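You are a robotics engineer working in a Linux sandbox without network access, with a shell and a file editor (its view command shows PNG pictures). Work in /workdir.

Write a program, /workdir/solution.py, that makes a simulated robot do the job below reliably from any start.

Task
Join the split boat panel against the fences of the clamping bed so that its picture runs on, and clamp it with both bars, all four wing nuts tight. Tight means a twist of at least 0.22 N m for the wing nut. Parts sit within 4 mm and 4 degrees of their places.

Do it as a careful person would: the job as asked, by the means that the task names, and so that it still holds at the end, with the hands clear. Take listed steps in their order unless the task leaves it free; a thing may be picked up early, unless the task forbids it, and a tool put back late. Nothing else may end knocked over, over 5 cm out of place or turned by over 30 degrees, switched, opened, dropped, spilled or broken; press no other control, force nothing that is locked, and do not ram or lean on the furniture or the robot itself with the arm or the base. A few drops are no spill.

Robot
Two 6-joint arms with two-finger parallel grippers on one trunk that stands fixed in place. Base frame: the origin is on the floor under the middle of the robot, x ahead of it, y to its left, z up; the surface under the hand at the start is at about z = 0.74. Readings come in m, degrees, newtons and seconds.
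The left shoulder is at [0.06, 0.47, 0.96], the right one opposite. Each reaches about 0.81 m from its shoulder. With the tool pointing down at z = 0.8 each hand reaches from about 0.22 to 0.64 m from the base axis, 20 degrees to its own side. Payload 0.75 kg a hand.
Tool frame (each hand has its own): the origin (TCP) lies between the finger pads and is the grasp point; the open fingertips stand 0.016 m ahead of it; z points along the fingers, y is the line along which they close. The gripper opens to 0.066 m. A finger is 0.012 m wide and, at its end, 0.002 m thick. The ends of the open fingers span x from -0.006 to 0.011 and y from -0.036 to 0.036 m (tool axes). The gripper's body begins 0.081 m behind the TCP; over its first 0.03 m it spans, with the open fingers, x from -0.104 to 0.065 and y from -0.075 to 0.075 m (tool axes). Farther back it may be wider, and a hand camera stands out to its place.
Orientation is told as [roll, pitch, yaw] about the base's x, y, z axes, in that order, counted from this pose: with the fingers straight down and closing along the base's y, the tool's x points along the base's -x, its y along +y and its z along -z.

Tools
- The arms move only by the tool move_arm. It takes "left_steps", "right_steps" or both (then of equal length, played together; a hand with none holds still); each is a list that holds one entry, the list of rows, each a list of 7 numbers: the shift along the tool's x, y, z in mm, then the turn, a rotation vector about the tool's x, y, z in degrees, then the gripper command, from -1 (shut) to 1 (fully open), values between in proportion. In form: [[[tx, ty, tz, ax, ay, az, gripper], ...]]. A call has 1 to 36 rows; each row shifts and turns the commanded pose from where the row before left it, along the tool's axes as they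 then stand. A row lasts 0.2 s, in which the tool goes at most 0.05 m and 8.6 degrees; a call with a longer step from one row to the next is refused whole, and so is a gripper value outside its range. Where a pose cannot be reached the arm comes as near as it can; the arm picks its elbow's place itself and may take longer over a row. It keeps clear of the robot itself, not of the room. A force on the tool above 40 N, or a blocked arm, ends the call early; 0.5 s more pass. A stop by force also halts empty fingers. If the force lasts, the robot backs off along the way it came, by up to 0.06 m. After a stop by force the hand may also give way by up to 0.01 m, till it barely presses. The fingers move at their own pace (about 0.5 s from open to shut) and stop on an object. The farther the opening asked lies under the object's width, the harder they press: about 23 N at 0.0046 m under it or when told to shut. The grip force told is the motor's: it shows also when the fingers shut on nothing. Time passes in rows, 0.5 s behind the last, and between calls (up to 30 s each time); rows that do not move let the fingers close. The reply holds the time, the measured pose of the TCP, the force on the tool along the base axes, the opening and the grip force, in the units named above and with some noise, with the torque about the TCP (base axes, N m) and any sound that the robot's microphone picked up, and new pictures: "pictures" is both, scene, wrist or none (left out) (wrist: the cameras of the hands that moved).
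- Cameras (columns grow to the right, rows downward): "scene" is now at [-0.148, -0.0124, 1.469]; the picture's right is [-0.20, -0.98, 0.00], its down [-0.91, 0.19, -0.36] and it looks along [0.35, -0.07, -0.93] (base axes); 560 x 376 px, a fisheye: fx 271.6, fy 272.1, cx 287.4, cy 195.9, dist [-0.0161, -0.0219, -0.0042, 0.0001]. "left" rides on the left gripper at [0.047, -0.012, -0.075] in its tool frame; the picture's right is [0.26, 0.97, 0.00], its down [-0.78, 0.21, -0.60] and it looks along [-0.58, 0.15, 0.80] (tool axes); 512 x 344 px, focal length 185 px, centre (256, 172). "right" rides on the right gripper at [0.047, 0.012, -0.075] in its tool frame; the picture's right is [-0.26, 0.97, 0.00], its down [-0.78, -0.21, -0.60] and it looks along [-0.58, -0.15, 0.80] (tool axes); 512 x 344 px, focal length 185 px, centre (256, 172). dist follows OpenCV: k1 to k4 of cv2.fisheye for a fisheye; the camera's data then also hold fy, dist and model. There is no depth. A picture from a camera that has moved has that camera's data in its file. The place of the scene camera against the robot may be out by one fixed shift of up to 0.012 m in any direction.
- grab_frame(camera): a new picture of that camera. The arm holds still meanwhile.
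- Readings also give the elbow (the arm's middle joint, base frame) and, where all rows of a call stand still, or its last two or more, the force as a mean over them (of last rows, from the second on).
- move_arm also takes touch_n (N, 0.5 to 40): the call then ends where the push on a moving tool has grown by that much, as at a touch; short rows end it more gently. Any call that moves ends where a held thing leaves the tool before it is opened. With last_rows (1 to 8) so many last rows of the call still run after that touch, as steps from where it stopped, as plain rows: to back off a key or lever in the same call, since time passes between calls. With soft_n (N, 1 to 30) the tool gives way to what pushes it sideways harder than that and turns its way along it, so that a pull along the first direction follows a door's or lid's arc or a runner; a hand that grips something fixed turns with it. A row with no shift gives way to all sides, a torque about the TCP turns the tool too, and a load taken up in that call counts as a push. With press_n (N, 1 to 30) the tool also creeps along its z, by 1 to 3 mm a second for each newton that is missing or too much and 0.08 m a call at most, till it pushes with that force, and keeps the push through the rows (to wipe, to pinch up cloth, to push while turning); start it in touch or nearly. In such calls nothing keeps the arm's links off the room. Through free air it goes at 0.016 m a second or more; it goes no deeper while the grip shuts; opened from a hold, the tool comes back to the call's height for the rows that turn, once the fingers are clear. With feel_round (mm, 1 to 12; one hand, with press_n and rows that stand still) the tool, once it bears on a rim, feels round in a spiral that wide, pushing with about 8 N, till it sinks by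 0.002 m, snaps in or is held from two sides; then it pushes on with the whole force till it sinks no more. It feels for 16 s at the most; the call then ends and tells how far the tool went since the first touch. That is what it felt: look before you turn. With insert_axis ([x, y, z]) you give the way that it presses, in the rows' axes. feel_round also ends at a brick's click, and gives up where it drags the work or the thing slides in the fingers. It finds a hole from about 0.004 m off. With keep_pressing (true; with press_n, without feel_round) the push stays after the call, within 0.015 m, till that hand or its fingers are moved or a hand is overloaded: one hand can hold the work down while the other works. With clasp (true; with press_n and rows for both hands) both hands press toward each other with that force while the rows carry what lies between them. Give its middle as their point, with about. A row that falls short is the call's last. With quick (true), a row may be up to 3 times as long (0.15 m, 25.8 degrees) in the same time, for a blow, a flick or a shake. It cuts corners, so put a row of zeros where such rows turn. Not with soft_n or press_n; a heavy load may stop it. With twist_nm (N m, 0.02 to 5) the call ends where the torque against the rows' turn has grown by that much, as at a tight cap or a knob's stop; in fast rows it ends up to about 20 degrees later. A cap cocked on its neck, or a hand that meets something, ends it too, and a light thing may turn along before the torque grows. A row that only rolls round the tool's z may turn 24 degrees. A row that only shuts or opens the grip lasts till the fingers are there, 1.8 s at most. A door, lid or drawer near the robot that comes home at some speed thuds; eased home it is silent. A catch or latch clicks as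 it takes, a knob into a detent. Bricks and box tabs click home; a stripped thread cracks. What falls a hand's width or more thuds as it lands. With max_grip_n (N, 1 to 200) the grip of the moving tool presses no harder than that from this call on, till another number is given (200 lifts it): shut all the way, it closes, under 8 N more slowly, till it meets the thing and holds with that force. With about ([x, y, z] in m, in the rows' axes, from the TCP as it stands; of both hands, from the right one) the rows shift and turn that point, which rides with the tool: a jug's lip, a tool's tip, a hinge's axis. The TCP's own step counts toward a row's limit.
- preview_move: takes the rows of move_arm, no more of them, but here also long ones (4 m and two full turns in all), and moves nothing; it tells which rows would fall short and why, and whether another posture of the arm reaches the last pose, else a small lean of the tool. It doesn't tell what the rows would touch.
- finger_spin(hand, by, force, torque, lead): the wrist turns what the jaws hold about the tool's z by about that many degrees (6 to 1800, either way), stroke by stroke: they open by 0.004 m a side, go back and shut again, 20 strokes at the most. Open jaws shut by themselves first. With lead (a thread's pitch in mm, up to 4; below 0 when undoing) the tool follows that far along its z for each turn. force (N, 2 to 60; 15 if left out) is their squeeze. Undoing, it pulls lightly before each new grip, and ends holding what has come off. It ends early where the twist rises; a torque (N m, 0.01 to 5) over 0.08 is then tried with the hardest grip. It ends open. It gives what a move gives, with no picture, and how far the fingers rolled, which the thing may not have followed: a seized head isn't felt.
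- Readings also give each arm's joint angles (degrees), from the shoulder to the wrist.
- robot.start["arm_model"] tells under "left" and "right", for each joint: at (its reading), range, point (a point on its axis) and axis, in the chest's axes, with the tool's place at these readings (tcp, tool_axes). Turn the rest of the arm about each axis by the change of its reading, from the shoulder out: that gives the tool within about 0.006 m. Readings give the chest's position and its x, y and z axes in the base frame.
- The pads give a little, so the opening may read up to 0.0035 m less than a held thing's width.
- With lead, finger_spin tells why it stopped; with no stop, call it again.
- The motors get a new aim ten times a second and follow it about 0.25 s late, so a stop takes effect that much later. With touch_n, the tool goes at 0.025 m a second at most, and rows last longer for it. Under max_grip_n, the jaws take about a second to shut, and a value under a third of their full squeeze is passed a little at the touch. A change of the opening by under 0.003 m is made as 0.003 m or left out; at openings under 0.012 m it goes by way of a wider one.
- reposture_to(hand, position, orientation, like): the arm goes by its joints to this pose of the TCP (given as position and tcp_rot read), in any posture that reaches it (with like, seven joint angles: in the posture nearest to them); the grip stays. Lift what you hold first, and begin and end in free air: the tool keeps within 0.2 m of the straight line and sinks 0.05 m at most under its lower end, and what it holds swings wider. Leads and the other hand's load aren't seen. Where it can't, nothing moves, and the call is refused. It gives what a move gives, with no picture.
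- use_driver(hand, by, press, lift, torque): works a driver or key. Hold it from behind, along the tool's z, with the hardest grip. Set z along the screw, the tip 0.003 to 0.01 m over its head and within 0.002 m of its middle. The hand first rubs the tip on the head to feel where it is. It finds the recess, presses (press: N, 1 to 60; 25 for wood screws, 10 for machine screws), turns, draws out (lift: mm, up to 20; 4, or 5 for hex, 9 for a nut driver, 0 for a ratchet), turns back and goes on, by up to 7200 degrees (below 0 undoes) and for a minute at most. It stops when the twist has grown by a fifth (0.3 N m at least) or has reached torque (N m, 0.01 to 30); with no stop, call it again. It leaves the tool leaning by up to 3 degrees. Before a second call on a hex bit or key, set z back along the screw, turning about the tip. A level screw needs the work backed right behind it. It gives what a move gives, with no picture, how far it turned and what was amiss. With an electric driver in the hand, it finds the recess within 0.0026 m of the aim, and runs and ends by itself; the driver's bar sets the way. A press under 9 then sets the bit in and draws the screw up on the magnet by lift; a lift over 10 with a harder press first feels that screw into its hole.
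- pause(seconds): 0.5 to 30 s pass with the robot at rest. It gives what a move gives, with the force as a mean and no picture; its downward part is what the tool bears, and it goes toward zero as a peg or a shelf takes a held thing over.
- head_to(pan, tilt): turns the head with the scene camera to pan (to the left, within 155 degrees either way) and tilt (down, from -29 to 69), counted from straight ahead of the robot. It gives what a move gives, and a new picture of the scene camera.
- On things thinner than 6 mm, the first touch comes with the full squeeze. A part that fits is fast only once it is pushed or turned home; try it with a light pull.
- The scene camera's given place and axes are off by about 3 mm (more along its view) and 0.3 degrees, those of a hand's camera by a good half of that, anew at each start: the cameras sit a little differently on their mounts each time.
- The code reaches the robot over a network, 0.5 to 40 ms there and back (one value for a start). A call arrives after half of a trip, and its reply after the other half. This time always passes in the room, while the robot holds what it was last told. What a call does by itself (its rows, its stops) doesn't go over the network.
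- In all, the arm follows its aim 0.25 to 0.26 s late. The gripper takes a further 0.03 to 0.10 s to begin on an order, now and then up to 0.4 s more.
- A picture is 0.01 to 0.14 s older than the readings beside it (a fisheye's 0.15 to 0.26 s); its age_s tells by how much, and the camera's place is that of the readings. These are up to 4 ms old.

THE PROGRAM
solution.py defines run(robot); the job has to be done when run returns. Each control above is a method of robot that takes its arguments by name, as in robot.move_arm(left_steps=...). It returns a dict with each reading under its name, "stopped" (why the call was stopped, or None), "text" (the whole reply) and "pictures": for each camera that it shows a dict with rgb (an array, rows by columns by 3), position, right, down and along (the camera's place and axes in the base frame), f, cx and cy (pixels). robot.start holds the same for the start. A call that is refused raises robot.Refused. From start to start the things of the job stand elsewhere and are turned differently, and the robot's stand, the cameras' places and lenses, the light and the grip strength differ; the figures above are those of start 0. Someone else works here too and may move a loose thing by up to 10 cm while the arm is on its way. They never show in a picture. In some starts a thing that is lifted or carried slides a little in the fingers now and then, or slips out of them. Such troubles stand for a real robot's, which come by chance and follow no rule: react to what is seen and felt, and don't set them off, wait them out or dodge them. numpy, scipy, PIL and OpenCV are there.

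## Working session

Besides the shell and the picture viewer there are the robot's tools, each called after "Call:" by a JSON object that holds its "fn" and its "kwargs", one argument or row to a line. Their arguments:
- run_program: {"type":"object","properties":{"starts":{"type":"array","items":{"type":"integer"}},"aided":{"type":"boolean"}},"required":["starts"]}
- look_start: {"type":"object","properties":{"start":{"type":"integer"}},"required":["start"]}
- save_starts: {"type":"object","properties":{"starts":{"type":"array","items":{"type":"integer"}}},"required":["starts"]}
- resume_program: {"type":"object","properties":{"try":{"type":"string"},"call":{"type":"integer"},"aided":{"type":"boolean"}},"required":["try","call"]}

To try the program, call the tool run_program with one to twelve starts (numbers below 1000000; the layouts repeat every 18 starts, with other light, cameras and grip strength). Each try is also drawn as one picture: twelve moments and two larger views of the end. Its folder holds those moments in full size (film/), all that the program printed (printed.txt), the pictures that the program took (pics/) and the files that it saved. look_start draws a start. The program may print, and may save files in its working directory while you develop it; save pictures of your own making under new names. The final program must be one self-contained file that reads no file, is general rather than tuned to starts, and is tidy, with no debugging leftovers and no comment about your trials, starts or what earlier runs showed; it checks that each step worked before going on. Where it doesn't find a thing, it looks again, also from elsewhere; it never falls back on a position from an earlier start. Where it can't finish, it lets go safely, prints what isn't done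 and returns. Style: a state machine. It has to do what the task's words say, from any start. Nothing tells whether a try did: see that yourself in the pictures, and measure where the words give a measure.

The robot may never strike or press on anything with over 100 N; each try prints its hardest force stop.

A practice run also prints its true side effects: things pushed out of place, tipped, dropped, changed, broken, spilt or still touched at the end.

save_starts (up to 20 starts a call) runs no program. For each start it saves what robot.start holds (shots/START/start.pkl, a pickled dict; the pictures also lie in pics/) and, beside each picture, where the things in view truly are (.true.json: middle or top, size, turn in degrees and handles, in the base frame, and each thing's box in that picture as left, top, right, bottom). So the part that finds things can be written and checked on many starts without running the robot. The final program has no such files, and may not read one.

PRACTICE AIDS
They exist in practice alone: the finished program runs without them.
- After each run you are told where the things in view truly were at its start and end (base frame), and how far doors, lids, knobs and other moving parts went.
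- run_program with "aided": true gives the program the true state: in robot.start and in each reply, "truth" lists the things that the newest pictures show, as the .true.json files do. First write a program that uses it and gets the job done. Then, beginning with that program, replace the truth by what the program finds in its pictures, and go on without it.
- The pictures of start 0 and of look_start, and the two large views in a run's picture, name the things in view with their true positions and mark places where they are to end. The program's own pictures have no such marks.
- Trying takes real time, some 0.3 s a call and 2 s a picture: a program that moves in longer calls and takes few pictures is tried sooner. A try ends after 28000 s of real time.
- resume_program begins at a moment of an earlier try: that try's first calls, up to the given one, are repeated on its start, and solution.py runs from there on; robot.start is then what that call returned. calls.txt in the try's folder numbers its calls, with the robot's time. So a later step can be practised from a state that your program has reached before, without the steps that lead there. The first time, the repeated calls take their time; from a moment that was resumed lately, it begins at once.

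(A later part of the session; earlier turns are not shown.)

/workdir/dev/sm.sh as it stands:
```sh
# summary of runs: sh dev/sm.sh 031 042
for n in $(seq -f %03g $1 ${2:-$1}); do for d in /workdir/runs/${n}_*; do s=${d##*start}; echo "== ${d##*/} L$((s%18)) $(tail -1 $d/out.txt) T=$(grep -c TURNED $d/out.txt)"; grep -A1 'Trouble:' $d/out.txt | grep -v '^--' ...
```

```bash
cd /workdir; sh dev/sm.sh 48 | cut -c1-220 | head -120
```

```text
== 048_start100 L10 real 1620 cpu 127 T=10
   792 1409 Trouble: no clear way for the right arm.
   793 1412 Trouble: the right arm was held up on its way.
   810 1459 Trouble: the clamping bar is not where it was.
The panel is joined and clamped.
 822  1479 END
== 048_start101 L11 real 1722 cpu 130 T=10
   328 568 Trouble: the right arm was held up on its way.
The panel is joined and clamped.
 906  1579 END
== 048_start103 L13 real 1552 cpu 120 T=10
The panel is joined and clamped.
 847  1421 END
== 048_start104 L14 real 1827 cpu 126 T=10
   72 158 Trouble: the right arm was stopped: stopped in row 3 (right hand): the held thing left the tool; the commanded pose is now the measured one.
The panel is joined and clamped.
 928  1595 END
== 048_start105 L15 real 1481 cpu 123 T=10
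The panel is joined and clamped.
 819  1382 END
== 048_start106 L16 real 1602 cpu 123 T=10
   95 195 Trouble: the red sail piece is not where it was.
The panel is joined and clamped.
 888  1486 END
== 048_start107 L17 real 1739 cpu 153 T=10
   324 538 Trouble: the left arm cannot go that way.
   904 1533 Trouble: the clamping bar is not where it was.
   920 1569 Trouble: the clamping bar is not where it was.
   935 1603 Trouble: the clamping bar is not where it was.
The panel is joined and clamped.
 947  1631 END
== 048_start92 L2 real 1523 cpu 112 T=10
   158 295 Trouble: the white sail piece is not where it was.
The panel is joined and clamped.
 807  1413 END
== 048_start96 L6 real 2295 cpu 281 T=0
   96 206 Trouble: the left arm was held up on its way.
   390 693 Trouble: the left arm was stopped: stopped in row 4 (left hand): the force on the tool passed its limit at 49 N (the readings are from afte
   444 783 Trouble: the left arm was stopped: stopped in row 4 (left hand): the force on the tool passed its limit at 40 N (the readings are from afte
   571 1015 Trouble: the wing nut is not to be seen.
   1135 1986 Trouble: the wing nut is not to be seen.
   1323 2318 Trouble: the wing nut is not where it was.
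RuntimeError: dev time cap
== 048_start97 L7 real 1750 cpu 127 T=10
   904 1556 Trouble: the fingers slip off a wing nut.
The panel is joined and clamped.
 940  1616 END
== 048_start98 L8 real 1576 cpu 122 T=10
The panel is joined and clamped.
 818  1424 END
== 048_start99 L9 real 2232 cpu 132 T=7
   1006 1679 Trouble: a wing nut does not come tight.
   1078 1817 Trouble: the fingers have closed on the wings of a nut.
   1103 1864 Trouble: the fingers have closed on the wings of a nut.
   1126 1900 Trouble: the fingers slip off a wing nut.
   1173 1963 Trouble: the fingers slip off a wing nut.
   1205 2005 Trouble: the fingers slip off a wing nut.
   1240 2051 Trouble: the fingers slip off a wing nut.
   1269 2095 Trouble: the fingers slip off a wing nut.
   1315 2171 Trouble: the fingers slip off a wing nut.
RuntimeError: dev cap
```

```bash
cd /workdir; wc -l src/*.py; cat dev/dev.py; cat dev/wrap.py; cat dev/sm.sh dev/lg.sh
```

```text
   115 src/00_head.py
   126 src/10_solids.py
   142 src/20_things.py
   174 src/30_vision.py
    60 src/32_search.py
   163 src/34_find.py
   298 src/40_arm.py
   224 src/50_cell.py
   158 src/55_keep.py
   193 src/60_plan.py
   134 src/65_hands.py
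   229 src/70_clamp.py
   290 src/90_job.py
  2306 total
"dev-only: tracing and checkpoints around the real program"
from dbg import *
from rec import *
import os
def P(p): return '(%.1f,%.1f,%.1f|%.1f/%.1f)'%(*p[:3,3]/MM,heading(p[:3,0])/DEG,np.arccos(np.clip(p[2,2],-1,1))/DEG)
ROBOT=[None]
def say(*a): r=ROBOT[0]; print('%4d %5.0f'%(r.n,r.t),*a)
def trace(cls,name,before=None,after=None):
    f=getattr(cls,name)
    def g(s,*a,**k):
        if before: before(s,*a,**k)
        r=f(s,*a,**k)
        if after: after(s,r,*a,**k)
        return r
    g.__name__=name; setattr(cls,name,g)
def truth(job,kind):
    r=ROBOT[0]; T=getattr(r,'truth',{}); bed=T.get('clamping bed')
    if not bed: return ''
    b=np.r_[bed[0]['centre'][:2],.752]
    return ' TRUE '+' '.join('(%d,%d,%d|%d/%d)'%(*np.round((np.array(x['centre'])-b)/MM),x['yaw'],x.get('tilt',0)) for x in T.get(kind,[]))
LAST={}
_fit=sol.fit_pose
def fit_pose(*a,**k):
    f=_fit(*a,**k); LAST['fit']=f; LAST.setdefault('shares',[]).append(f.share); return f
sol.fit_pose=fit_pose
def F(): f=LAST['fit']; return 's%.2f n%d'%(f.share,f.count)
def install():
    trace(Lookout,'identify',after=lambda s,r,v,T:say('identify',*[t.name[:3]+(P(t.pose) if t.known else '?') for t in T]))
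    trace(Lookout,'track',after=lambda s,r,t,*a:say('  track' if r else '  TRACK FAILED',t.name,P(t.pose),F(),truth(s,t.name)))
    trace(Lookout,'register',after=lambda s,r,*a:say('  register',to_six(LAST['fit'].pose)*[1e3,1e3,1e3,57,57,57],F()))
    def mg0(s,arm,*a): LAST['grip']=arm.load.grip
    trace(Lookout,'measure_grip',mg0,lambda s,r,arm,*a:say('  grip change',to_six(shift(*-PAD)@arm.load.grip@inverse(LAST['grip'])@shift(*PAD))*[1e3,1e3,1e3,57,57,57],F(),'w %.1f'%(arm.width/MM),P(arm.pose@arm.load.grip),truth(s,arm.load.name)))
    def pl(s,r,t,g):
        pose=t.pose; out=[]
        for st in r[1]: out.append('%s w%d %d>%d %s'%(st.arm.side[0]+' skew'*int(apart(st.hold.skew,ORIGIN)[1]>.01),st.hold.width/MM,lean_of(pose@st.hold.onset)/DEG,lean_of(st.release@st.hold.pose)/DEG,P(st.release))); pose=st.rest
        say('plan',t.name,P(t.pose),'%.1f'%r[0],' ; '.join(out))
    trace(Planner,'plan',after=pl)
    trace(Hands,'let_go',lambda s,arm,rest,*a:say('  let go',P(arm.pose@arm.load.grip)))
    trace(Hands,'push',lambda s,t,p,w,d,b:say('push',t.name,w,'%.1f'%(d/MM)),lambda s,r,*a:say('  by',r.side,'lean %d'%(lean_of(r.pose)/DEG)))
    trace(Arm,'settle',after=lambda s,r,g,*a,**k:VERBOSE and say('    settle',(s.pose[:3,3]-g[:3,3])/MM,'%.1f'%(apart(s.pose,g)[1]/DEG)))
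    def ck(job):
        for a in job.hands.arms: assert not a.load
        save(job,ROBOT[0],'c%d'%ROBOT[0].n)
    trace(Job,'choose',ck)
    def rec(s):
        say('recover',F()); LAST['troubles']=LAST.get('troubles',0)+1
        if LAST['troubles']>CAP['troubles']: raise RuntimeError('dev cap')
    trace(Job,'recover',rec)
    def late(*a,**k):
        LAST.setdefault('t0',ROBOT[0].t)
        if ROBOT[0].t-LAST['t0']>CAP['time']: raise RuntimeError('dev time cap')
    trace(Cell,'look',late)
    trace(Arm,'take_aim',after=lambda s,r,g,p,*a:VERBOSE and say('    aimed',((s.finely(g,p)-s.q)[3:]*s.linkage.hand/MM)))
    trace(Arm,'dip',lambda s,p,h,*a,**k:LAST.update(z=carry(s.pose,p)),lambda s,r,p,h,*a,**k:VERBOSE and say('    dip from',LAST['z']/MM,'asked %.1f got'%(h/MM),carry(s.pose,p)/MM,'F',s.force,'w %.1f'%(s.width/MM)))
    trace(Clamper,'guide',after=lambda s,r,arm,poses,*a:say('    guide asked',P(poses[-1]),'got',P(arm.pose@arm.load.grip),'F',arm.force,'tw %.2f'%arm.twist))
    trace(Arm,'roll',after=lambda s,r,a,*b,**k:VERBOSE and say('    roll %.0f -> %.1f lead %.1f tw %.2f'%(a/DEG,s.rolled/DEG,(s.command-s.q)[5]*s.linkage.sense/DEG,s.twist),carry(s.pose,FINGERTIPS)/MM,'w %.1f'%(s.width/MM)))
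    trace(Clamper,'find_wings',after=lambda s,r,arm,n:say('  wings',P(n.pose),'s%.2f'%max(LAST['shares'][-12:]),'lean %d'%(lean_of(arm.pose)/DEG),arm.side,truth(s,n.name)))
    trace(Clamper,'turn_nut',after=lambda s,r,n,*a,**k:say('TURNED',stud_under(n),n.strokes))
    trace(Lookout,'follow_bench',after=lambda s,r,m:say('  bench moved',P(m),F(),'now',inverse(s.base)[:2,3]/MM,getattr(ROBOT[0],'truth',{}).get('clamping bed',[{}])[0].get('centre')))
    trace(Arm,'haul',after=lambda s,r,g:say('  hauled',s.side,(s.pose[:3,3]-g[:3,3])/MM,'lean %d'%(lean_of(s.pose)/DEG)))
CAP=dict(troubles=8,time=2700)
VERBOSE=True
install()
def start(robot,resume=None,then=None):
    with recorded(robot) as robot:
        ROBOT[0]=robot
        if resume:
            job=load(robot,'/workdir/runs/%s/c%d.ck'%resume); robot.n=resume[1]
            job.state=job.choose; job.failed=None
            (then or Job.run)(job)
        else: Job(robot).run()
        say('END')
_long=sol.fit_long
def fit_long(*a):
    fits=_long(*a); VERBOSE and say('    fits',*['%s s%.2f w%.2f'%(P(f.pose),f.share,f.worth) for f in sorted(fits,key=lambda f:-f.worth)[:2]]); return fits
sol.fit_long=fit_long
import sys; sys.path.insert(0,'/workdir/dev'); import dev
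def run(robot): dev.start(robot)
# summary of runs: sh dev/sm.sh 031 042
for n in $(seq -f %03g $1 ${2:-$1}); do for d in /workdir/runs/${n}_*; do s=${d##*start}; echo "== ${d##*/} L$((s%18)) $(tail -1 $d/out.txt) T=$(grep -c TURNED $d/out.txt)"; grep -A1 'Trouble:' $d/out.txt | grep -v '^--' | grep -v '^sol' | awk '/^Trouble/{t=$0;next} {print "  ",$1,$2,t}' | cut -c1-150; grep 'Error\|END\|Not done\|joined and' $d/out.txt | grep -v raise| cut -c1-200; done; done
# sh dev/lg.sh RUN a b [width]
awk -v a=$2 -v b=$3 '{n=($1=="#")?$2:$1} n+0>0{c=n+0} c>=a&&c<=b' /workdir/runs/$1/out.txt | grep -v ' roll [-]*[12][0-9][0-9] ' | grep -v "^ *# [0-9]* None \['stops so far[^']*'\]$" | uniq | sed 's/; the commanded pose.*//; s/  */ /g' | cut -c1-${4:-190}
```

```bash
cd /workdir; cat src/90_job.py src/70_clamp.py
```

```text
# ------------------------------------------------------------------------------------- the job

MOST_TROUBLES = 25
MOST_DRAW = 0.15            # for the work board to stay well on the table
LEAST_REACH = 0.27          # how near to the robot a hand can take things


def piece_error(piece):
    """A piece's shift from its place and its turn from there."""
    home = PIECES[piece.name][1]
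    return piece.pose[:3, 3] - home[:3, 3], to_six(inverse(home) @ piece.pose)[3:]


def side_of(piece, number):
    """The middle of a piece's side: 0 is its near end, 1 its right cut and 2 its far end."""
    return piece.model.solids[0].rings[0][number:number + 2].mean(0) * (1, 1, 0)


def is_joined(piece):
    """Whether a piece is home.  One that has often been pushed and measured may be a little farther off."""
    offset, turned = piece_error(piece)
    limit = min(1.9 + 0.3 * piece.checks, 3.3)
    return np.linalg.norm(offset) < limit * MM and np.linalg.norm(turned) < 0.8 * limit * DEG


def is_in_lane(piece):
    """Whether a piece lies on the bed where pushing will bring it home."""
    if not piece.known:
        return False
    offset, turned = piece_error(piece)
    return -30 * MM < offset[0] < 14 * MM and -40 * MM < offset[1] < 3 * MM and abs(offset[2]) < 5 * MM \
        and abs(turned[0]) < 3 * DEG and abs(turned[1]) < 4 * DEG and abs(turned[2]) < 10 * DEG


def is_before_board(thing):
    """Whether a thing lies or leans on the table between the robot and the work board."""
    x, _, z = carry(thing.pose, thing.model.corners).min(0)
    return x < BOARD.low[0] and z < -5 * MM


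class Job:
    """The state machine.  Each state is a method that does one step and returns the next state."""

    def __init__(self, robot):
        self.pieces = [Thing(name, model) for name, (model, _) in PIECES.items()]
        self.bars = [Thing('clamping bar', BAR) for _ in (NEAR, FAR)]
        self.nuts = [Thing('wing nut', NUT) for _ in STUDS]
        self.hands = Clamper(robot, self.pieces + self.bars + self.nuts)
        self.thing, self.goals, self.troubles = None, [], 0
        self.bed_distance = None    # as it was found
        self.state, self.failed = self.get_ready, None

    def run(self):
        while self.state:
            try:
                self.state = self.state()
            except (Trouble, self.hands.robot.Refused) as trouble:
                print(f'Trouble: {trouble}.')
                self.troubles += 1
                self.failed, self.state = self.state, self.recover if self.troubles < MOST_TROUBLES + 4 else self.report

    def get_ready(self):
        self.hands.set_base(inverse(self.hands.find_bench()))
        self.hands.survey(self.hands.things, self.hands.calibrate())
        self.bed_distance = self.hands.bed_distance
        return self.choose

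    def choose(self):
        """Pick the next step from what is known."""
        if self.troubles >= MOST_TROUBLES:
            return self.next_for_board() or self.finish
        return self.next_for_pieces() or self.next_for_bars() or self.next_for_nuts(NEAR) \
            or self.next_for_nuts(FAR) or self.next_for_board() or self.finish

    def next_for_pieces(self):
        for self.thing in self.pieces:
            if not self.thing.known:
                return self.search
            if is_joined(self.thing):
                if not self.thing.close:
                    return self.check_pieces
            elif is_in_lane(self.thing) and self.thing.pushes < 6:
                return self.push_piece
            elif not self.is_covered():
                return self.lay_piece
        return None

    def next_for_bars(self):
        for x in (NEAR, FAR):
            if not self.bar_at(x):
                if x == FAR and self.should_draw(FAR):
                    return self.draw_board
                self.goals = [([level(x * MM, 0, STUD_TOP * MM, yaw * DEG) @ turn(0, tilt * DEG) @ shift(*-UNDERSIDE)],
                               (tilt / 5) ** 2) for yaw in (90, -90) for tilt in range(-18, 19, 3)]
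                return self.pick([bar for bar in self.bars if not seat_under(bar)], self.lay_bar)
            self.thing = self.bar_at(x)
            if not self.thing.close:
                return self.check_bar
        return None

    def next_for_nuts(self, x):
        """A bar's two nuts are put on and run down, and then turned tight by turns, each of them twice."""
        pair = [nut for nut in self.nuts if stud_under(nut) and stud_under(nut)[0] == x]
        if len(pair) == 2 and all(nut.seatings > 1 for nut in pair):
            return None
        if self.should_draw(x):
            return self.draw_board
        if len(pair) == 1 and pair[0].strokes < FREE_STROKES and not pair[0].seatings:
            self.thing = pair[0]
            return self.spin_nut
        for _, y in STUDS[:2]:
            if (x, y) not in map(stud_under, pair):
                self.goals = [(level(x * MM, y * MM, STUD_TOP * MM, yaw * DEG - FIRST_TURN), 0) for yaw in range(0, 360, 15)]
                loose = [nut for nut in self.nuts if not stud_under(nut)]
                return self.pick([nut for nut in loose if nut.known and nut.pose[1, 3] * y > 0] or loose, self.put_nut)
        self.thing, mate = sorted(pair, key=lambda nut: (nut.seatings, nut.tight, nut.strokes))
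        return self.tighten_nut if mate.seatings else self.run_nut_down

    def next_for_board(self):
        return self.return_board if abs(self.bed_distance - self.hands.bed_distance) > 20 * MM else None

    def room_to_draw(self):
        """How much nearer the work board may come, with the loose things on it still within the hands' reach."""
        loose = [bar for bar in self.bars if not seat_under(bar)]
        if any(is_before_board(bar) for bar in loose if bar.known):
            return 0.0
        loose += [nut for nut in self.nuts if not stud_under(nut)]
        nearest = min([NEAR * MM - 0.06] + [thing.pose[0, 3] for thing in loose if thing.known and is_on_board(thing)])
        return self.hands.bed_distance - max(self.bed_distance - MOST_DRAW, LEAST_REACH - nearest)

    def should_draw(self, x):
        """Whether the studs at x are too far off to work on, and the board is free to come nearer."""
        return self.room_to_draw() > 15 * MM and self.hands.overreach(x, 0.8) > 0

    def is_covered(self):
        """Whether a bar lies over the pieces."""
        return any(map(seat_under, self.bars))

    def bar_at(self, x):
        return next((bar for bar in self.bars if seat_under(bar) == x), None)

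    def pick(self, things, state):
        """Of like things, go on with one that lies in the way, else with the easiest to bring to the goals."""
        def cost(thing):
            if not thing.known:
                return 1e3
            in_the_way = is_before_board(thing) + 2 * (middle_of(thing)[2] > BED_TOP * MM)
            return self.hands.plan(thing, self.goals)[0] + thing.troubles - 20 * in_the_way

        self.thing = min(things, key=cost) if len(things) > 1 else things[0]
        return self.search if not self.thing.known else state if self.thing.close else self.inspect

    def search(self):
        self.hands.search(self.thing)
        return self.choose

    def inspect(self):
        self.hands.inspect(self.thing, 0.15 if self.thing.model is NUT else 0.22)
        return self.choose

    def fetch(self):
        """Take the thing up.  Returns the transfer if it goes to a goal; a relay is finished here."""
        _, steps = self.hands.plan(self.thing, self.goals)
        if not steps:
            raise Trouble(f'neither arm can bring the {self.thing.name} to its place')
        step = steps[0]
        self.hands.take(step.arm, self.thing, step.hold)
        if step.rest is None:
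            return step
        self.hands.bring(step.arm, shift(z=HOVER) @ step.release)
        self.hands.set_down(step.arm, step.release, step.rest)
        return None

    def lay_piece(self):
        home = PIECES[self.thing.name][1]
        self.goals = [([shift(-6 * MM, -gap * MM) @ home], gap / 30) for gap in (14, 20, 27)]
        if step := self.fetch():
            self.hands.bring(step.arm, shift(z=HOVER) @ step.release)
            self.hands.set_down(step.arm, step.release, step.release, 8 * MM * X)
            self.thing.pushes = self.thing.checks = 0
        return self.choose

    def push_piece(self):
        """Push a piece along its length, or else the row of pieces from its open side."""
        piece, (offset, turned) = self.thing, piece_error(self.thing)
        piece.pushes += 1
        beyond = (1 + piece.pushes) * MM
        if offset[0] > 2 * MM and piece.pushes > 1:
            self.hands.push(piece, side_of(piece, 2), -X, offset[0] + 3 * MM, 0)
        elif -offset[0] > max(2 * MM, 0.4 * -offset[1]) or (-offset[0] > -offset[1] and abs(turned[2]) < 1 * DEG):
            self.hands.push(piece, side_of(piece, 0), X, -offset[0], beyond)
        else:
            *_, last = itertools.takewhile(is_in_lane, self.pieces[self.pieces.index(piece):])
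            self.hands.push(last, side_of(last, 1), Y, -piece_error(last)[0][1], beyond)
        return self.check_pieces

    def check_pieces(self):
        laid = [piece for piece in self.pieces if is_in_lane(piece) or piece is self.thing]
        for piece in laid:
            piece.pose = level(*piece.pose[:2, 3], PIECES[piece.name][1][2, 3], heading(piece.pose[:3, 0]))
            piece.checks += 1
        for self.thing in self.hands.check(laid, (4, 4, 0.15), (0.2, 0.1, 3)):
            self.thing.close = self.is_covered()
            if not self.thing.close:
                self.hands.lose(self.thing)
        return self.choose

    def lay_bar(self):
        if step := self.fetch():
            self.hands.lay_on_studs(step.arm, step.release)
            self.unsettle()
        return self.choose

    def check_bar(self):
        if self.hands.check([self.thing], (2, 2, 6), (2, 3, 1)):
            self.hands.lose(self.thing)
        return self.choose

    def put_nut(self):
        if step := self.fetch():
            self.hands.start_nut(step.arm, step.release)
        return self.choose

    def spin_nut(self):
        """A bar's first nut is run down to just over it."""
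        self.hands.turn_nut(self.thing, FREE_STROKES)
        return self.choose

    def run_nut_down(self):
        """The second nut levers the bar up against the first, so it is turned back till the bar lies flat."""
        self.hands.turn_nut(self.thing, slack=75 * DEG)
        return self.choose

    def tighten_nut(self):
        self.hands.turn_nut(self.thing)
        return self.choose

    def draw_board(self):
        """Draw the work nearer, so that the hands can stand upright over the far studs."""
        self.hands.slide_board(self.bar_at(NEAR), -min(self.hands.overreach(FAR, 0.05), self.room_to_draw()))
        self.unsettle()
        return self.choose

    def return_board(self):
        self.hands.slide_board(self.bar_at(NEAR), self.bed_distance - 4 * MM - self.hands.bed_distance)
        return self.choose

    def unsettle(self):
        """The loose things have to be looked at again."""
        clamped = any(nut.tight for nut in self.nuts)
        for thing in self.nuts if clamped else self.nuts + self.pieces:
            thing.close = False

    def recover(self):
        """After a trouble: empty the hands, bring them clear, and doubt what was believed."""
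        hands = self.hands
        for arm in hands.arms:
            if thing := arm.load:
                hands.placed()
                if arm.width < 4 * MM:
                    arm.load = None
                elif self.failed == self.recover or not hands.put_aside(arm):
                    hands.put_down(arm)
                thing.known = False
            if arm.room(arm.q, hands.obstacles(arm)) < 12 * MM:
                hands.withdraw(arm)
        if self.bed_distance is None:
            return self.get_ready if self.troubles < MOST_TROUBLES else self.report
        self.unsettle()
        self.thing.close, self.thing.troubles = False, self.thing.troubles + 1
        if self.failed != self.recover:
            hands.check_bench()
        return self.choose if self.thing.known or self.troubles >= MOST_TROUBLES else self.search

    def finish(self):
        for arm in self.hands.arms:
            self.hands.park(arm)
        return self.report

    def report(self):
        lacks = [f'the {piece.name} is not joined' for piece in self.pieces if not (piece.known and is_joined(piece))]
        lacks += ['a bar is not on its studs' for x in (NEAR, FAR) if not self.bar_at(x)]
        lacks += ['a wing nut is not tight' for nut in self.nuts if not (stud_under(nut) and nut.tight)]
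        if self.bed_distance and self.next_for_board():
            lacks.append('the work board is not back in its place')
        print('Not done: ' + '; '.join(lacks) + '.' if lacks else 'The panel is joined and clamped.')


def run(robot):
    Job(robot).run()
# ------------------------------------------------------------------------------------ clamping

BAR_TOP = (BED_TOP + 2 * THICK) * MM
UNDERSIDE = -THICK / 2 * MM * Z
HOLES = UNDERSIDE + np.outer((-115, 115), X) * MM
ENGAGED = 4 * MM            # a stud that is this deep in a hole has found it
TAPS = np.r_[[(0, 0)], ring(0, 0, 1.3, 6)[[0, 3, 1, 4, 2, 5]], ring(0, 0, 2.4, 10)] * MM
FIRST_TURN = np.arange(0, 61, 15) * DEG     # of a nut in the fingers that set it on
FINGERTIPS = np.array([0, 0, 15.5]) * MM
FORK_OPENING = 28 * MM
FORK_PLAY = 42 * DEG        # from the middle between a nut's wings to the touch of a wing
STROKE_END = np.pi / 2 + FORK_PLAY / 2
SNUG, TIGHT = 0.22, 0.5     # N m
FREE_STROKES, MOST_STROKES = 9, 20      # half turns of a nut from the top of its stud


def stud_under(nut):
    """The place of the stud on which a nut sits; None for a loose nut."""
    if nut.known and nut.pose[2, 2] > 0.9 and nut.pose[2, 3] > BAR_TOP - 6 * MM:
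        return next((stud for stud in STUDS if np.linalg.norm(nut.pose[:2, 3] / MM - stud) < 5), None)
    return None


def fork_pose(arm, stud, lean):
    """The tool over a stud, leaning away from the shoulder, with the fingertips beside the nut."""
    wings = np.r_[np.multiply(stud, MM), BAR_TOP + 19 * MM]
    tool = aim(wings, heading(wings - arm.shoulder), lean)
    return tool @ shift(z=min(8 * MM, 14 * MM - 26 * MM * np.sin(lean)) / np.cos(lean) - FINGERTIPS[2])


def fork_drift(arm, place):
    return carry(arm.pose, FINGERTIPS) - carry(place, FINGERTIPS)


class Clamper(Hands):
    """Puts the bars and the nuts on the studs, and turns the nuts."""

    def ask_help(self, arm, point):
        """Bring the other hand's camera to look at a point; whether it has a place for that."""
        try:
            self.look_at(self.other(arm), point, 0.18)
        except Trouble:
            return False
        return True

    def hover(self, arm, goal, helped):
        """Hold the load just over a pose and measure it there."""
        arm.settle(shift(z=6 * MM) @ goal @ inverse(arm.load.grip), 2 * MM)
        self.measure_grip(arm, helped)

    def tap(self, arm, goal, point, depth):
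        """Lower the load through a pose, aiming with one of its points; how far that sinks beneath."""
        spot, height = carry(arm.load.grip, point), carry(goal, point)[2]
        arm.take_aim(goal @ inverse(arm.load.grip), spot)
        return height - arm.dip(spot, height - depth)

    def guide(self, arm, poses, speed=4 * MM):
        """Lead the load, which touches something, through those of these poses that are in reach; whether it went."""
        way = [arm.q]
        for pose in poses:
            q = arm.joints(pose @ inverse(arm.load.grip), 0.0)
            if q is not None and np.abs(q - way[-1]).max() < 90 * DEG:
                way.append(q)
        return not arm.play(way, speed, rest=1, touching=True)['stopped']

    def work_in(self, arm, helped):
        """Swing the held bar to and fro on its studs' tops; how deep they then are in its two holes."""
        for angle in (2, -4, 2):
            arm.roll(angle * DEG, 1 * DEG)
        arm.dip(carry(arm.load.grip, UNDERSIDE), (STUD_TOP - 9) * MM)
        self.measure_grip(arm, helped)
        return STUD_TOP * MM - carry(arm.pose @ arm.load.grip, HOLES)[:, 2]

    def lay_on_studs(self, arm, entry):
        """Lower the held bar over its studs from the pose `entry`, in which it meets them."""
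        bar = arm.load
        seat = level(carry(entry, UNDERSIDE)[0], 0, BAR_TOP - THICK / 2 * MM, heading(entry[:3, 0]))
        self.bring(arm, shift(z=20 * MM) @ entry)
        helped = self.ask_help(arm, seat[:3, 3] + (0, np.sign(self.other(arm).shoulder[1]) * 0.1, 0.03))
        for miss in TAPS[:7]:
            self.hover(arm, entry, helped)
            self.tap(arm, shift(*miss) @ entry, UNDERSIDE, 6 * MM)
            if self.work_in(arm, helped).min() > ENGAGED:
                start = arm.pose @ bar.grip
                if self.guide(arm, [blend(start, seat, part) for part in (0.3, 0.6, 1)]) or self.guide(arm, [seat]):
                    arm.dip(carry(bar.grip, UNDERSIDE), BAR_TOP - (THICK + 2) * MM)
                return self.let_go(arm, seat)
            if not any(self.guide(arm, [shift(z=12 * MM) @ entry]) for _ in range(2)):
                break
        raise Trouble('the bar does not go over its studs')

    def start_nut(self, arm, entry):
        """Set the held nut on a stud's top at the pose `entry` and turn it till the thread catches."""
        nut, stud = arm.load, entry[:3, 3]
        nut.strokes, nut.seatings, nut.tight = 0, 0, False
        self.bring(arm, shift(z=20 * MM) @ entry)
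        for miss in TAPS:
            self.hover(arm, entry, False)
            self.tap(arm, shift(*miss) @ entry, np.zeros(3), 6 * MM)
            seated = shift(z=-3 * MM) @ arm.pose @ nut.grip
            self.guide(arm, seated @ turn(2, -FIRST_TURN[1:]), 8 * MM)
            low = (arm.pose @ nut.grip)[2, 3]
            if arm.dip(nut.grip[:3, 3], low + 7 * MM) < low + 2.5 * MM:
                arm.dip(nut.grip[:3, 3], low)
                return self.let_go(arm, level(*stud - 2 * MM * Z, heading((arm.pose @ nut.grip)[:3, 0])))
        raise Trouble('the wing nut does not catch on its stud')

    def fork_place(self, stud):
        """The cost, arm and pose in which the fingers can turn a nut like a fork: upright, the elbow well bent."""
        options = [(np.inf, None, None)]
        for lean, arm in itertools.product(np.arange(0, 31, 2) * DEG, self.arms):
            tool = fork_pose(arm, stud, lean)
            if (q := arm.joints(tool, 10 * DEG)) is not None and arm.joints(tool @ shift(z=-APPROACH)) is not None:
                cost = (lean / (7 * DEG)) ** 2 + (max(52 * DEG - q[2], 0) / (12 * DEG)) ** 2 - 0.01 * q[2]
                options.append((cost, arm, tool))
        return min(options, key=lambda option: option[0])

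    def overreach(self, x, cost):
        """How much nearer the board has to come for the nuts at x to be turned at no more than that cost."""
        for distance in range(0, 300, 5):
            if all(self.fork_place((x - distance, y))[0] < cost for _, y in STUDS[:2]):
                break
        return distance * MM

    def slide_board(self, bar, distance):
        """Take a bar that is on its studs by its middle, and slide the work board away from the robot with it."""
        motion = shift(*self.base[:3, 0] * distance)
        options = [(max(arm.strain(pose @ hold.pose) for pose in (bar.pose, motion @ bar.pose)), arm, hold)
                   for arm in self.arms for hold in holds_of(BAR) if hold.firm and not hold.cost]
        _, arm, hold = min(options, key=lambda option: option[0])
        self.grasp(arm, bar, hold)
        start = arm.pose
        arm.haul(motion @ start)
        self.follow_bench(arm.pose @ inverse(start))
        arm.grip(hold.width + 16 * MM)
        self.withdraw(arm)
        self.check_bench()

    def find_wings(self, arm, nut):
        """See that a nut is on its stud, and how its wings stand."""
        view = self.register(arm, self.look(arm))
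        x, y = np.multiply(stud_under(nut), MM)
        fits = [fit_pose([view], NUT, level(x, y, BAR_TOP + height * MM, yaw * DEG), belief((1, 1, 2), (2, 2, 15)),
                         self.placed(nut), (3, 2, 1, 1)) for yaw in range(0, 180, 30) for height in (1, 6)]
        best = max(fits, key=lambda fit: fit.share)
        if best.share < 0.5:
            nut.known = False
            raise Trouble('a wing nut is no longer on its stud')
        nut.pose = best.pose

    def set_fork(self, arm, place, nut):
        """Put the open fingers of a hand between a nut's wings."""
        self.call_on(arm).opening = FORK_OPENING
        self.travel(arm, arm.joints(place @ shift(z=-APPROACH) @ turn(2, -135 * DEG), 0.0), rest=2)
        self.find_wings(arm, nut)
        tool = place @ turn(2, wrap(heading(nut.pose[:3, 0] @ place[:3, :3]) + np.pi / 3, np.pi) - np.pi / 3)
        arm.slide(tool @ shift(z=-APPROACH + 10 * MM))
        arm.settle(tool @ shift(z=-32 * MM), 2.5 * MM, 2)
        arm.settle(tool, 3 * MM, 1)
        arm.ease()
        self.centre_fork(arm, place, 1.5 * MM)

    def centre_fork(self, arm, place, within=2.5 * MM):
        """Bring the fingertips back to their place by the wrist, and by the shoulder if they are high or low."""
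        for _ in range(3):
            drift = fork_drift(arm, place)
            drift[2] *= abs(drift[2]) > 3 * MM
            if np.linalg.norm(drift) < within:
                return
            q = arm.finely(shift(*-drift) @ arm.pose, FINGERTIPS)
            q[1] = q[1] if drift[2] else arm.q[1]
            arm.play([q], 4 * MM, rest=1, touching=True)
            arm.ease()

    def regrip(self, arm, place, way):
        """After a stroke (way 1: clockwise), take the fingers back round the outside of the wings."""
        arm.opening = 56 * MM
        arm.roll(-way * (np.pi + FORK_PLAY))
        self.centre_fork(arm, place)
        arm.grip(FORK_OPENING)
        if arm.width > FORK_OPENING + 4 * MM:
            raise Trouble('the fingers have closed on the wings of a nut')

    def stroke(self, arm, place, pace):
        """Turn a nut clockwise as far as the wrist goes; whether it has come tight."""
        if not arm.roll(STROKE_END - arm.rolled, pace, twist_nm=SNUG)['stopped']:
            return False
        self.centre_fork(arm, place)
        arm.opening = FORK_OPENING - 5 * MM     # the wings pry the fingers apart
        for _ in range(int((STROKE_END - arm.rolled) / (4 * DEG)) + 8):
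            arm.roll(4 * DEG, rest=1)
            if np.linalg.norm(fork_drift(arm, place) / (8, 8, 13)) > 1 * MM:
                arm.opening = FORK_OPENING
                arm.roll(-FORK_PLAY / 2)
                raise Trouble('the fingers slip off a wing nut')
            if arm.twist > TIGHT:
                if carry(arm.pose, FINGERTIPS)[2] < BAR_TOP + 4 * MM:
                    raise Trouble('the fingers have sunk onto the bar')
                return True
        return False

    def turn_nut(self, nut, strokes=MOST_STROKES, slack=0.0):
        """Turn a nut down till it is tight or has had that many strokes, and then back by the angle `slack`."""
        _, arm, place = self.fork_place(stud_under(nut))
        if arm is None:
            raise Trouble('neither arm can turn a wing nut')
        self.set_fork(arm, place, nut)
        while not (seated := self.stroke(arm, place, (23 if nut.strokes <= FREE_STROKES else 8) * DEG)):
            nut.strokes += 1
            if nut.strokes % MOST_STROKES == 0:
                raise Trouble('a wing nut does not come tight')
            if nut.strokes == strokes:
                break
            self.regrip(arm, place, 1)
        nut.seatings, nut.tight = nut.seatings + seated, seated and not slack
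        arm.opening = FORK_OPENING
        arm.roll(-FORK_PLAY)
        while slack > 0:
            sweep = np.clip(arm.rolled + STROKE_END - FORK_PLAY, 0, slack)
            arm.roll(-FORK_PLAY - sweep, 16 * DEG)
            slack -= sweep
            if slack > 0:
                self.regrip(arm, place, -1)
            else:
                arm.roll(FORK_PLAY)
        nut.pose = level(*nut.pose[:2, 3], BAR_TOP, heading(arm.pose[:3, 1]) + np.pi / 2)
        self.withdraw(arm)
```

```bash
cd /workdir; grep -v '^    \|^ *[0-9]* *[0-9]*     ' runs/048_start96/out.txt | grep 'plan\|Trouble\|identify\|let go\|FAILED\|bench' | cut -c1-260 | tail -60
```

```text
 984  1722 identify win?
1005  1753 identify win?
1012  1765 identify win?
1033  1795 identify win(17.8,-404.5,7.9|-127.2/87.5)
1033  1795 plan wing nut (17.8,-404.5,7.9|-127.2/87.5) 11.2 r w42 27>35 (-150.0,0.0,3.8|-90.0/24.0) ; l w18 0>0 (-55.0,115.0,69.0|-30.0/0.0)
1037  1804 identify win?
1045  1825 identify win(16.4,-416.0,10.8|-72.5/124.9)
1045  1825 plan wing nut (16.4,-416.0,10.8|-72.5/124.9) 16.0 r w42 16>29 (0.0,-330.0,9.3|0.0/90.0) ; r w42 30>35 (-150.0,0.0,3.8|-90.0/24.0) ; l w18 0>0 (-55.0,115.0,69.0|-30.0/0.0)
1050  1837 identify win?
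1056  1848 identify win?
1078  1888 identify win?
1085  1902 identify win?
1106  1933 identify win?
1113  1951 identify win?
1135  1986 identify win?
Trouble: the wing nut is not to be seen.
1137  1992   bench moved (-0.0,-0.1,-0.0|0.0/0.1) s0.60 n194 now [428.08 -41.03] [0.423, -0.043, 0.786]
1144  2005 identify win?
1165  2038 identify win?
1172  2051 identify win?
1193  2082 identify win(12.4,-410.7,12.1|-149.2/119.3)
1195  2087 plan wing nut (12.4,-410.7,12.1|-149.2/119.3) 16.7 r w42 9>19 (0.0,-330.0,9.3|150.0/90.0) ; r w42 30>35 (-150.0,0.0,3.8|-90.0/24.0) ; l w18 0>0 (-55.0,115.0,69.0|-30.0/0.0)
1199  2099 identify win?
1206  2118 identify win?
1228  2154 identify win?
1235  2168 identify win?
1256  2202 identify win(17.2,-405.1,10.3|-127.2/95.8)
1256  2202 plan wing nut (17.2,-405.1,10.3|-127.2/95.8) 16.1 r w42 7>9 (0.0,-330.0,9.3|60.0/90.0) ; r w42 30>35 (-150.0,0.0,3.8|-90.0/24.0) ; l w18 0>0 (-55.0,115.0,69.0|-30.0/0.0)
1260  2211 identify win?
1267  2224 identify win?
1288  2255 identify win?
1295  2267 identify win?
1316  2300 identify win(16.1,-404.7,5.8|-128.8/78.2)
1316  2300 plan wing nut (16.1,-404.7,5.8|-128.8/78.2) 11.3 r w42 18>35 (-150.0,0.0,3.8|-90.0/24.0) ; l w18 0>0 (-55.0,115.0,69.0|-30.0/0.0)
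1320  2309 identify win(-5.3,311.3,13.6|129.4/107.4)
1320  2309 plan wing nut (-5.3,311.3,13.6|129.4/107.4) 16.4 l w11 18>10 (0.0,330.0,9.3|90.0/90.0) ; l w42 40>25 (0.0,330.0,3.8|-60.0/24.0) ; l w18 0>0 (-55.0,115.0,69.0|-30.0/0.0)
1323  2318   TRACK FAILED wing nut (-5.3,311.3,13.6|129.4/107.4) s0.31 n35  TRUE (9,312,9|21/90) (14,-395,9|-122/90) (-5,332,12|-114/0) (-5,-412,-2|-125/88)
Trouble: the wing nut is not where it was.
1326  2324   bench moved (-0.1,-0.1,0.0|-0.0/0.1) s0.61 n198 now [427.9  -41.09] [0.423, -0.043, 0.786]
1334  2337 identify win?
1355  2370 identify win?
1362  2382 identify win?
1383  2415 identify win(17.3,-404.9,9.7|-126.2/94.6)
1385  2419 plan wing nut (17.3,-404.9,9.7|-126.2/94.6) 13.7 r w42 16>56 (0.0,-330.0,3.8|-120.0/24.0) ; r w18 19>19 (-55.0,115.0,69.0|-90.0/0.0)
1389  2428 identify win?
1395  2437 identify win?
1417  2475 identify win?
1424  2488 identify win?
1445  2520 identify win(12.4,-411.2,12.5|-149.1/122.5)
1445  2520 plan wing nut (12.4,-411.2,12.5|-149.1/122.5) 17.2 r w42 14>19 (0.0,-330.0,9.3|30.0/90.0) ; r w42 30>35 (0.0,-330.0,3.8|-60.0/24.0) ; r w18 19>19 (-55.0,115.0,69.0|-90.0/0.0)
1450  2534 identify win?
1457  2547 identify win?
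1478  2578 identify win?
1485  2589 identify win?
1506  2620 identify win(17.9,-405.0,8.0|-128.2/89.4)
1506  2620 plan wing nut (17.9,-405.0,8.0|-128.2/89.4) 12.6 r w42 29>35 (0.0,-330.0,3.8|-60.0/24.0) ; r w18 19>19 (-55.0,115.0,69.0|-90.0/0.0)
1510  2628 identify win?
1517  2642 identify win?
1538  2674 identify win?
1545  2687 identify win?
```

```bash
cd /workdir; grep 'plan\|Trouble\|identify\|let go\|FAILED\|bench\|hauled' runs/048_start96/out.txt | cut -c1-230 | head -50; cat runs/048_start96/*.txt | grep -i 'truly\|side effect' | head
```

```text
  63   124 identify sun(3.4,-285.5,10.7|-0.1/0.1) red(-26.8,216.0,10.5|-7.9/0.4) whi(4.5,-205.1,10.2|-0.1/0.1) spr(3.9,295.3,10.2|0.0/1.6) cla(-156.0,-159.8,9.0|89.7/1.8) cla(-191.6,204.6,5.9|103.7/12.9) win(16.0,-402.2,11.5|-122.
  63   124 plan sun piece (3.4,-285.5,10.7|-0.1/0.1) 6.9 r w41 20>20 (-4.8,37.5,30.0|0.0/0.0)
  75   167   let go (0.1,39.4,31.5|0.2/0.1)
  88   186 plan red sail piece (-26.8,216.0,10.5|-7.9/0.4) 11.8 l w43 29>29 (-70.0,-25.0,30.0|-30.0/0.0) ; r w43 20>20 (-4.8,2.6,30.0|0.0/0.0)
Trouble: the left arm was held up on its way.
  99   212   bench moved (-0.0,0.4,-0.1|-0.1/0.1) s0.72 n257 now [528.46 -43.25] [0.523, -0.045, 0.786]
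 107   230 identify red(-28.9,214.5,10.0|-8.8/0.5)
 109   235 plan red sail piece (-28.9,214.5,10.0|-8.8/0.5) 11.8 l w43 29>29 (-70.0,-25.0,30.0|-30.0/0.0) ; r w43 20>20 (-4.8,2.6,30.0|0.0/0.0)
 122   256   let go (-69.1,-25.9,31.5|-30.1/0.4)
 124   258 plan red sail piece (-69.1,-25.9,30.0|-30.0/0.0) 5.6 r w43 20>20 (-4.8,2.6,30.0|0.0/0.0)
 140   284   let go (-0.4,5.4,30.9|0.1/0.5)
 151   297 plan white sail piece (4.5,-205.1,10.2|-0.1/0.1) 5.0 r w40 9>10 (-4.8,-33.4,30.0|0.0/0.0)
 164   316   let go (-0.3,-28.9,30.9|-0.0/0.5)
 176   331 plan sprig piece (3.9,295.3,10.2|0.0/1.6) 11.4 l w42 20>20 (-70.0,0.0,50.0|-30.0/0.0) ; r w42 10>10 (-4.8,-74.9,30.0|0.0/0.0)
 190   355   let go (-68.8,-0.6,50.2|-29.9/0.6)
 192   357 plan sprig piece (-68.8,-0.6,50.0|-30.0/0.0) 4.9 r w42 10>10 (-4.8,-74.9,30.0|0.0/0.0)
 207   382   let go (0.8,-73.4,31.2|0.4/0.2)
 218   397 plan clamping bar (-156.0,-159.8,9.0|89.7/1.8) 4.4 r w26 10>9 (-55.0,0.0,79.0|-90.0/0.0)
 218   397 plan clamping bar (-191.7,204.1,5.9|103.7/12.9) 5.6 l w26 29>29 (-55.0,0.0,79.0|-90.0/0.0)
 224   412 identify cla(-192.7,201.6,8.9|103.6/12.0)
 224   412 plan clamping bar (-156.0,-159.8,9.0|89.7/1.8) 4.4 r w26 10>9 (-55.0,0.0,79.0|-90.0/0.0)
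 224   412 plan clamping bar (-192.7,201.6,8.9|103.6/12.0) 5.6 l w26 28>29 (-55.0,0.0,79.0|-90.0/0.0)
 224   412 plan clamping bar (-192.7,201.6,8.9|103.6/12.0) 5.6 l w26 28>29 (-55.0,0.0,79.0|-90.0/0.0)
 253   463   let go (-54.1,-1.5,54.0|-90.2/0.5)
 275   495   hauled right [-2.26  0.89 -1.24] lean 9
 275   495   bench moved (-105.2,0.1,-1.1|-0.6/0.3) s0.87 n179 now [423.35 -43.57] [0.524, -0.045, 0.786]
 280   501   bench moved (3.9,2.4,-0.3|1.1/0.1) s0.57 n250 now [427.28 -41.24] [0.422, -0.043, 0.786]
 286   514 identify cla(-154.0,-159.5,10.0|90.2/0.5)
 286   514 plan clamping bar (-154.0,-159.5,10.0|90.2/0.5) 4.5 r w26 10>9 (55.0,0.0,79.0|-90.0/0.0)
 329   571   let go (55.4,-0.6,49.7|-89.7/0.5)
 335   579   TRACK FAILED sun piece (-0.5,64.6,30.0|-0.0/0.0) s0.58 n13  TRUE (-1,60,30|-89/0)
 339   585 plan wing nut (49.3,417.5,-2.3|-12.9/85.8) 16.7 l skew w42 47>46 (0.0,330.0,3.8|-120.0/24.0) ; l w18 10>10 (-55.0,115.0,69.0|165.0/0.0)
 339   585 plan wing nut (138.9,417.9,0.7|108.1/116.3) 19.4 l skew w11 18>20 (0.0,330.0,9.3|120.0/90.0) ; l w42 30>35 (0.0,330.0,3.8|-120.0/24.0) ; l w18 10>10 (-55.0,115.0,69.0|165.0/0.0)
 344   602 identify win(46.5,417.6,-1.3|-30.9/85.8)
 344   602 plan wing nut (46.5,417.6,-1.3|-30.9/85.8) 19.7 l w42 34>35 (0.0,330.0,3.8|-150.0/24.0) ; l w18 10>10 (-55.0,115.0,69.0|165.0/0.0)
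 344   602 plan wing nut (138.9,417.9,0.7|108.1/116.3) 19.4 l skew w11 18>20 (0.0,330.0,9.3|120.0/90.0) ; l w42 30>35 (0.0,330.0,3.8|-120.0/24.0) ; l w18 10>10 (-55.0,115.0,69.0|165.0/0.0)
 348   613 identify win(140.1,417.8,1.4|109.6/118.4)
 348   613 plan wing nut (46.5,417.6,-1.3|-30.9/85.8) 19.7 l w42 34>35 (0.0,330.0,3.8|-150.0/24.0) ; l w18 10>10 (-55.0,115.0,69.0|165.0/0.0)
 348   613 plan wing nut (140.1,417.8,1.4|109.6/118.4) 19.5 l skew w11 19>20 (0.0,330.0,9.3|120.0/90.0) ; l w42 30>35 (0.0,330.0,3.8|-120.0/24.0) ; l w18 10>10 (-55.0,115.0,69.0|165.0/0.0)
 348   613 plan wing nut (140.1,417.8,1.4|109.6/118.4) 19.5 l skew w11 19>20 (0.0,330.0,9.3|120.0/90.0) ; l w42 30>35 (0.0,330.0,3.8|-120.0/24.0) ; l w18 10>10 (-55.0,115.0,69.0|165.0/0.0)
 360   632   let go (0.6,329.8,11.9|119.8/89.8)
 362   634 plan wing nut (46.5,417.6,-1.3|-30.9/85.8) 19.7 l w42 34>35 (0.0,260.0,3.8|-90.0/24.0) ; l w18 0>0 (-55.0,115.0,69.0|-30.0/0.0)
 362   634 plan wing nut (0.6,329.8,9.3|120.0/90.0) 10.5 l w42 30>35 (0.0,330.0,3.8|-120.0/24.0) ; l w18 10>10 (-55.0,115.0,69.0|165.0/0.0)
 367   643 identify win(3.7,335.1,13.9|113.0/117.9)
 367   643 plan wing nut (46.5,417.6,-1.3|-30.9/85.8) 19.7 l w42 34>35 (0.0,260.0,3.8|-90.0/24.0) ; l w18 0>0 (-55.0,115.0,69.0|-30.0/0.0)
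 367   643 plan wing nut (3.7,335.1,13.9|113.0/117.9) 15.1 l w42 7>19 (0.0,330.0,9.3|30.0/90.0) ; l w42 30>35 (0.0,330.0,3.8|-120.0/24.0) ; l w18 10>10 (-55.0,115.0,69.0|165.0/0.0)
 367   643 plan wing nut (3.7,335.1,13.9|113.0/117.9) 15.1 l w42 7>19 (0.0,330.0,9.3|30.0/90.0) ; l w42 30>35 (0.0,330.0,3.8|-120.0/24.0) ; l w18 10>10 (-55.0,115.0,69.0|165.0/0.0)
 379   670   let go (1.9,328.2,10.5|29.7/89.3)
 381   672 plan wing nut (46.5,417.6,-1.3|-30.9/85.8) 19.7 l w42 34>35 (0.0,260.0,3.8|-90.0/24.0) ; l w18 0>0 (-55.0,115.0,69.0|-30.0/0.0)
 381   672 plan wing nut (1.9,328.2,9.3|30.0/90.0) 10.5 l w42 30>35 (0.0,330.0,3.8|-120.0/24.0) ; l w18 10>10 (-55.0,115.0,69.0|165.0/0.0)
```

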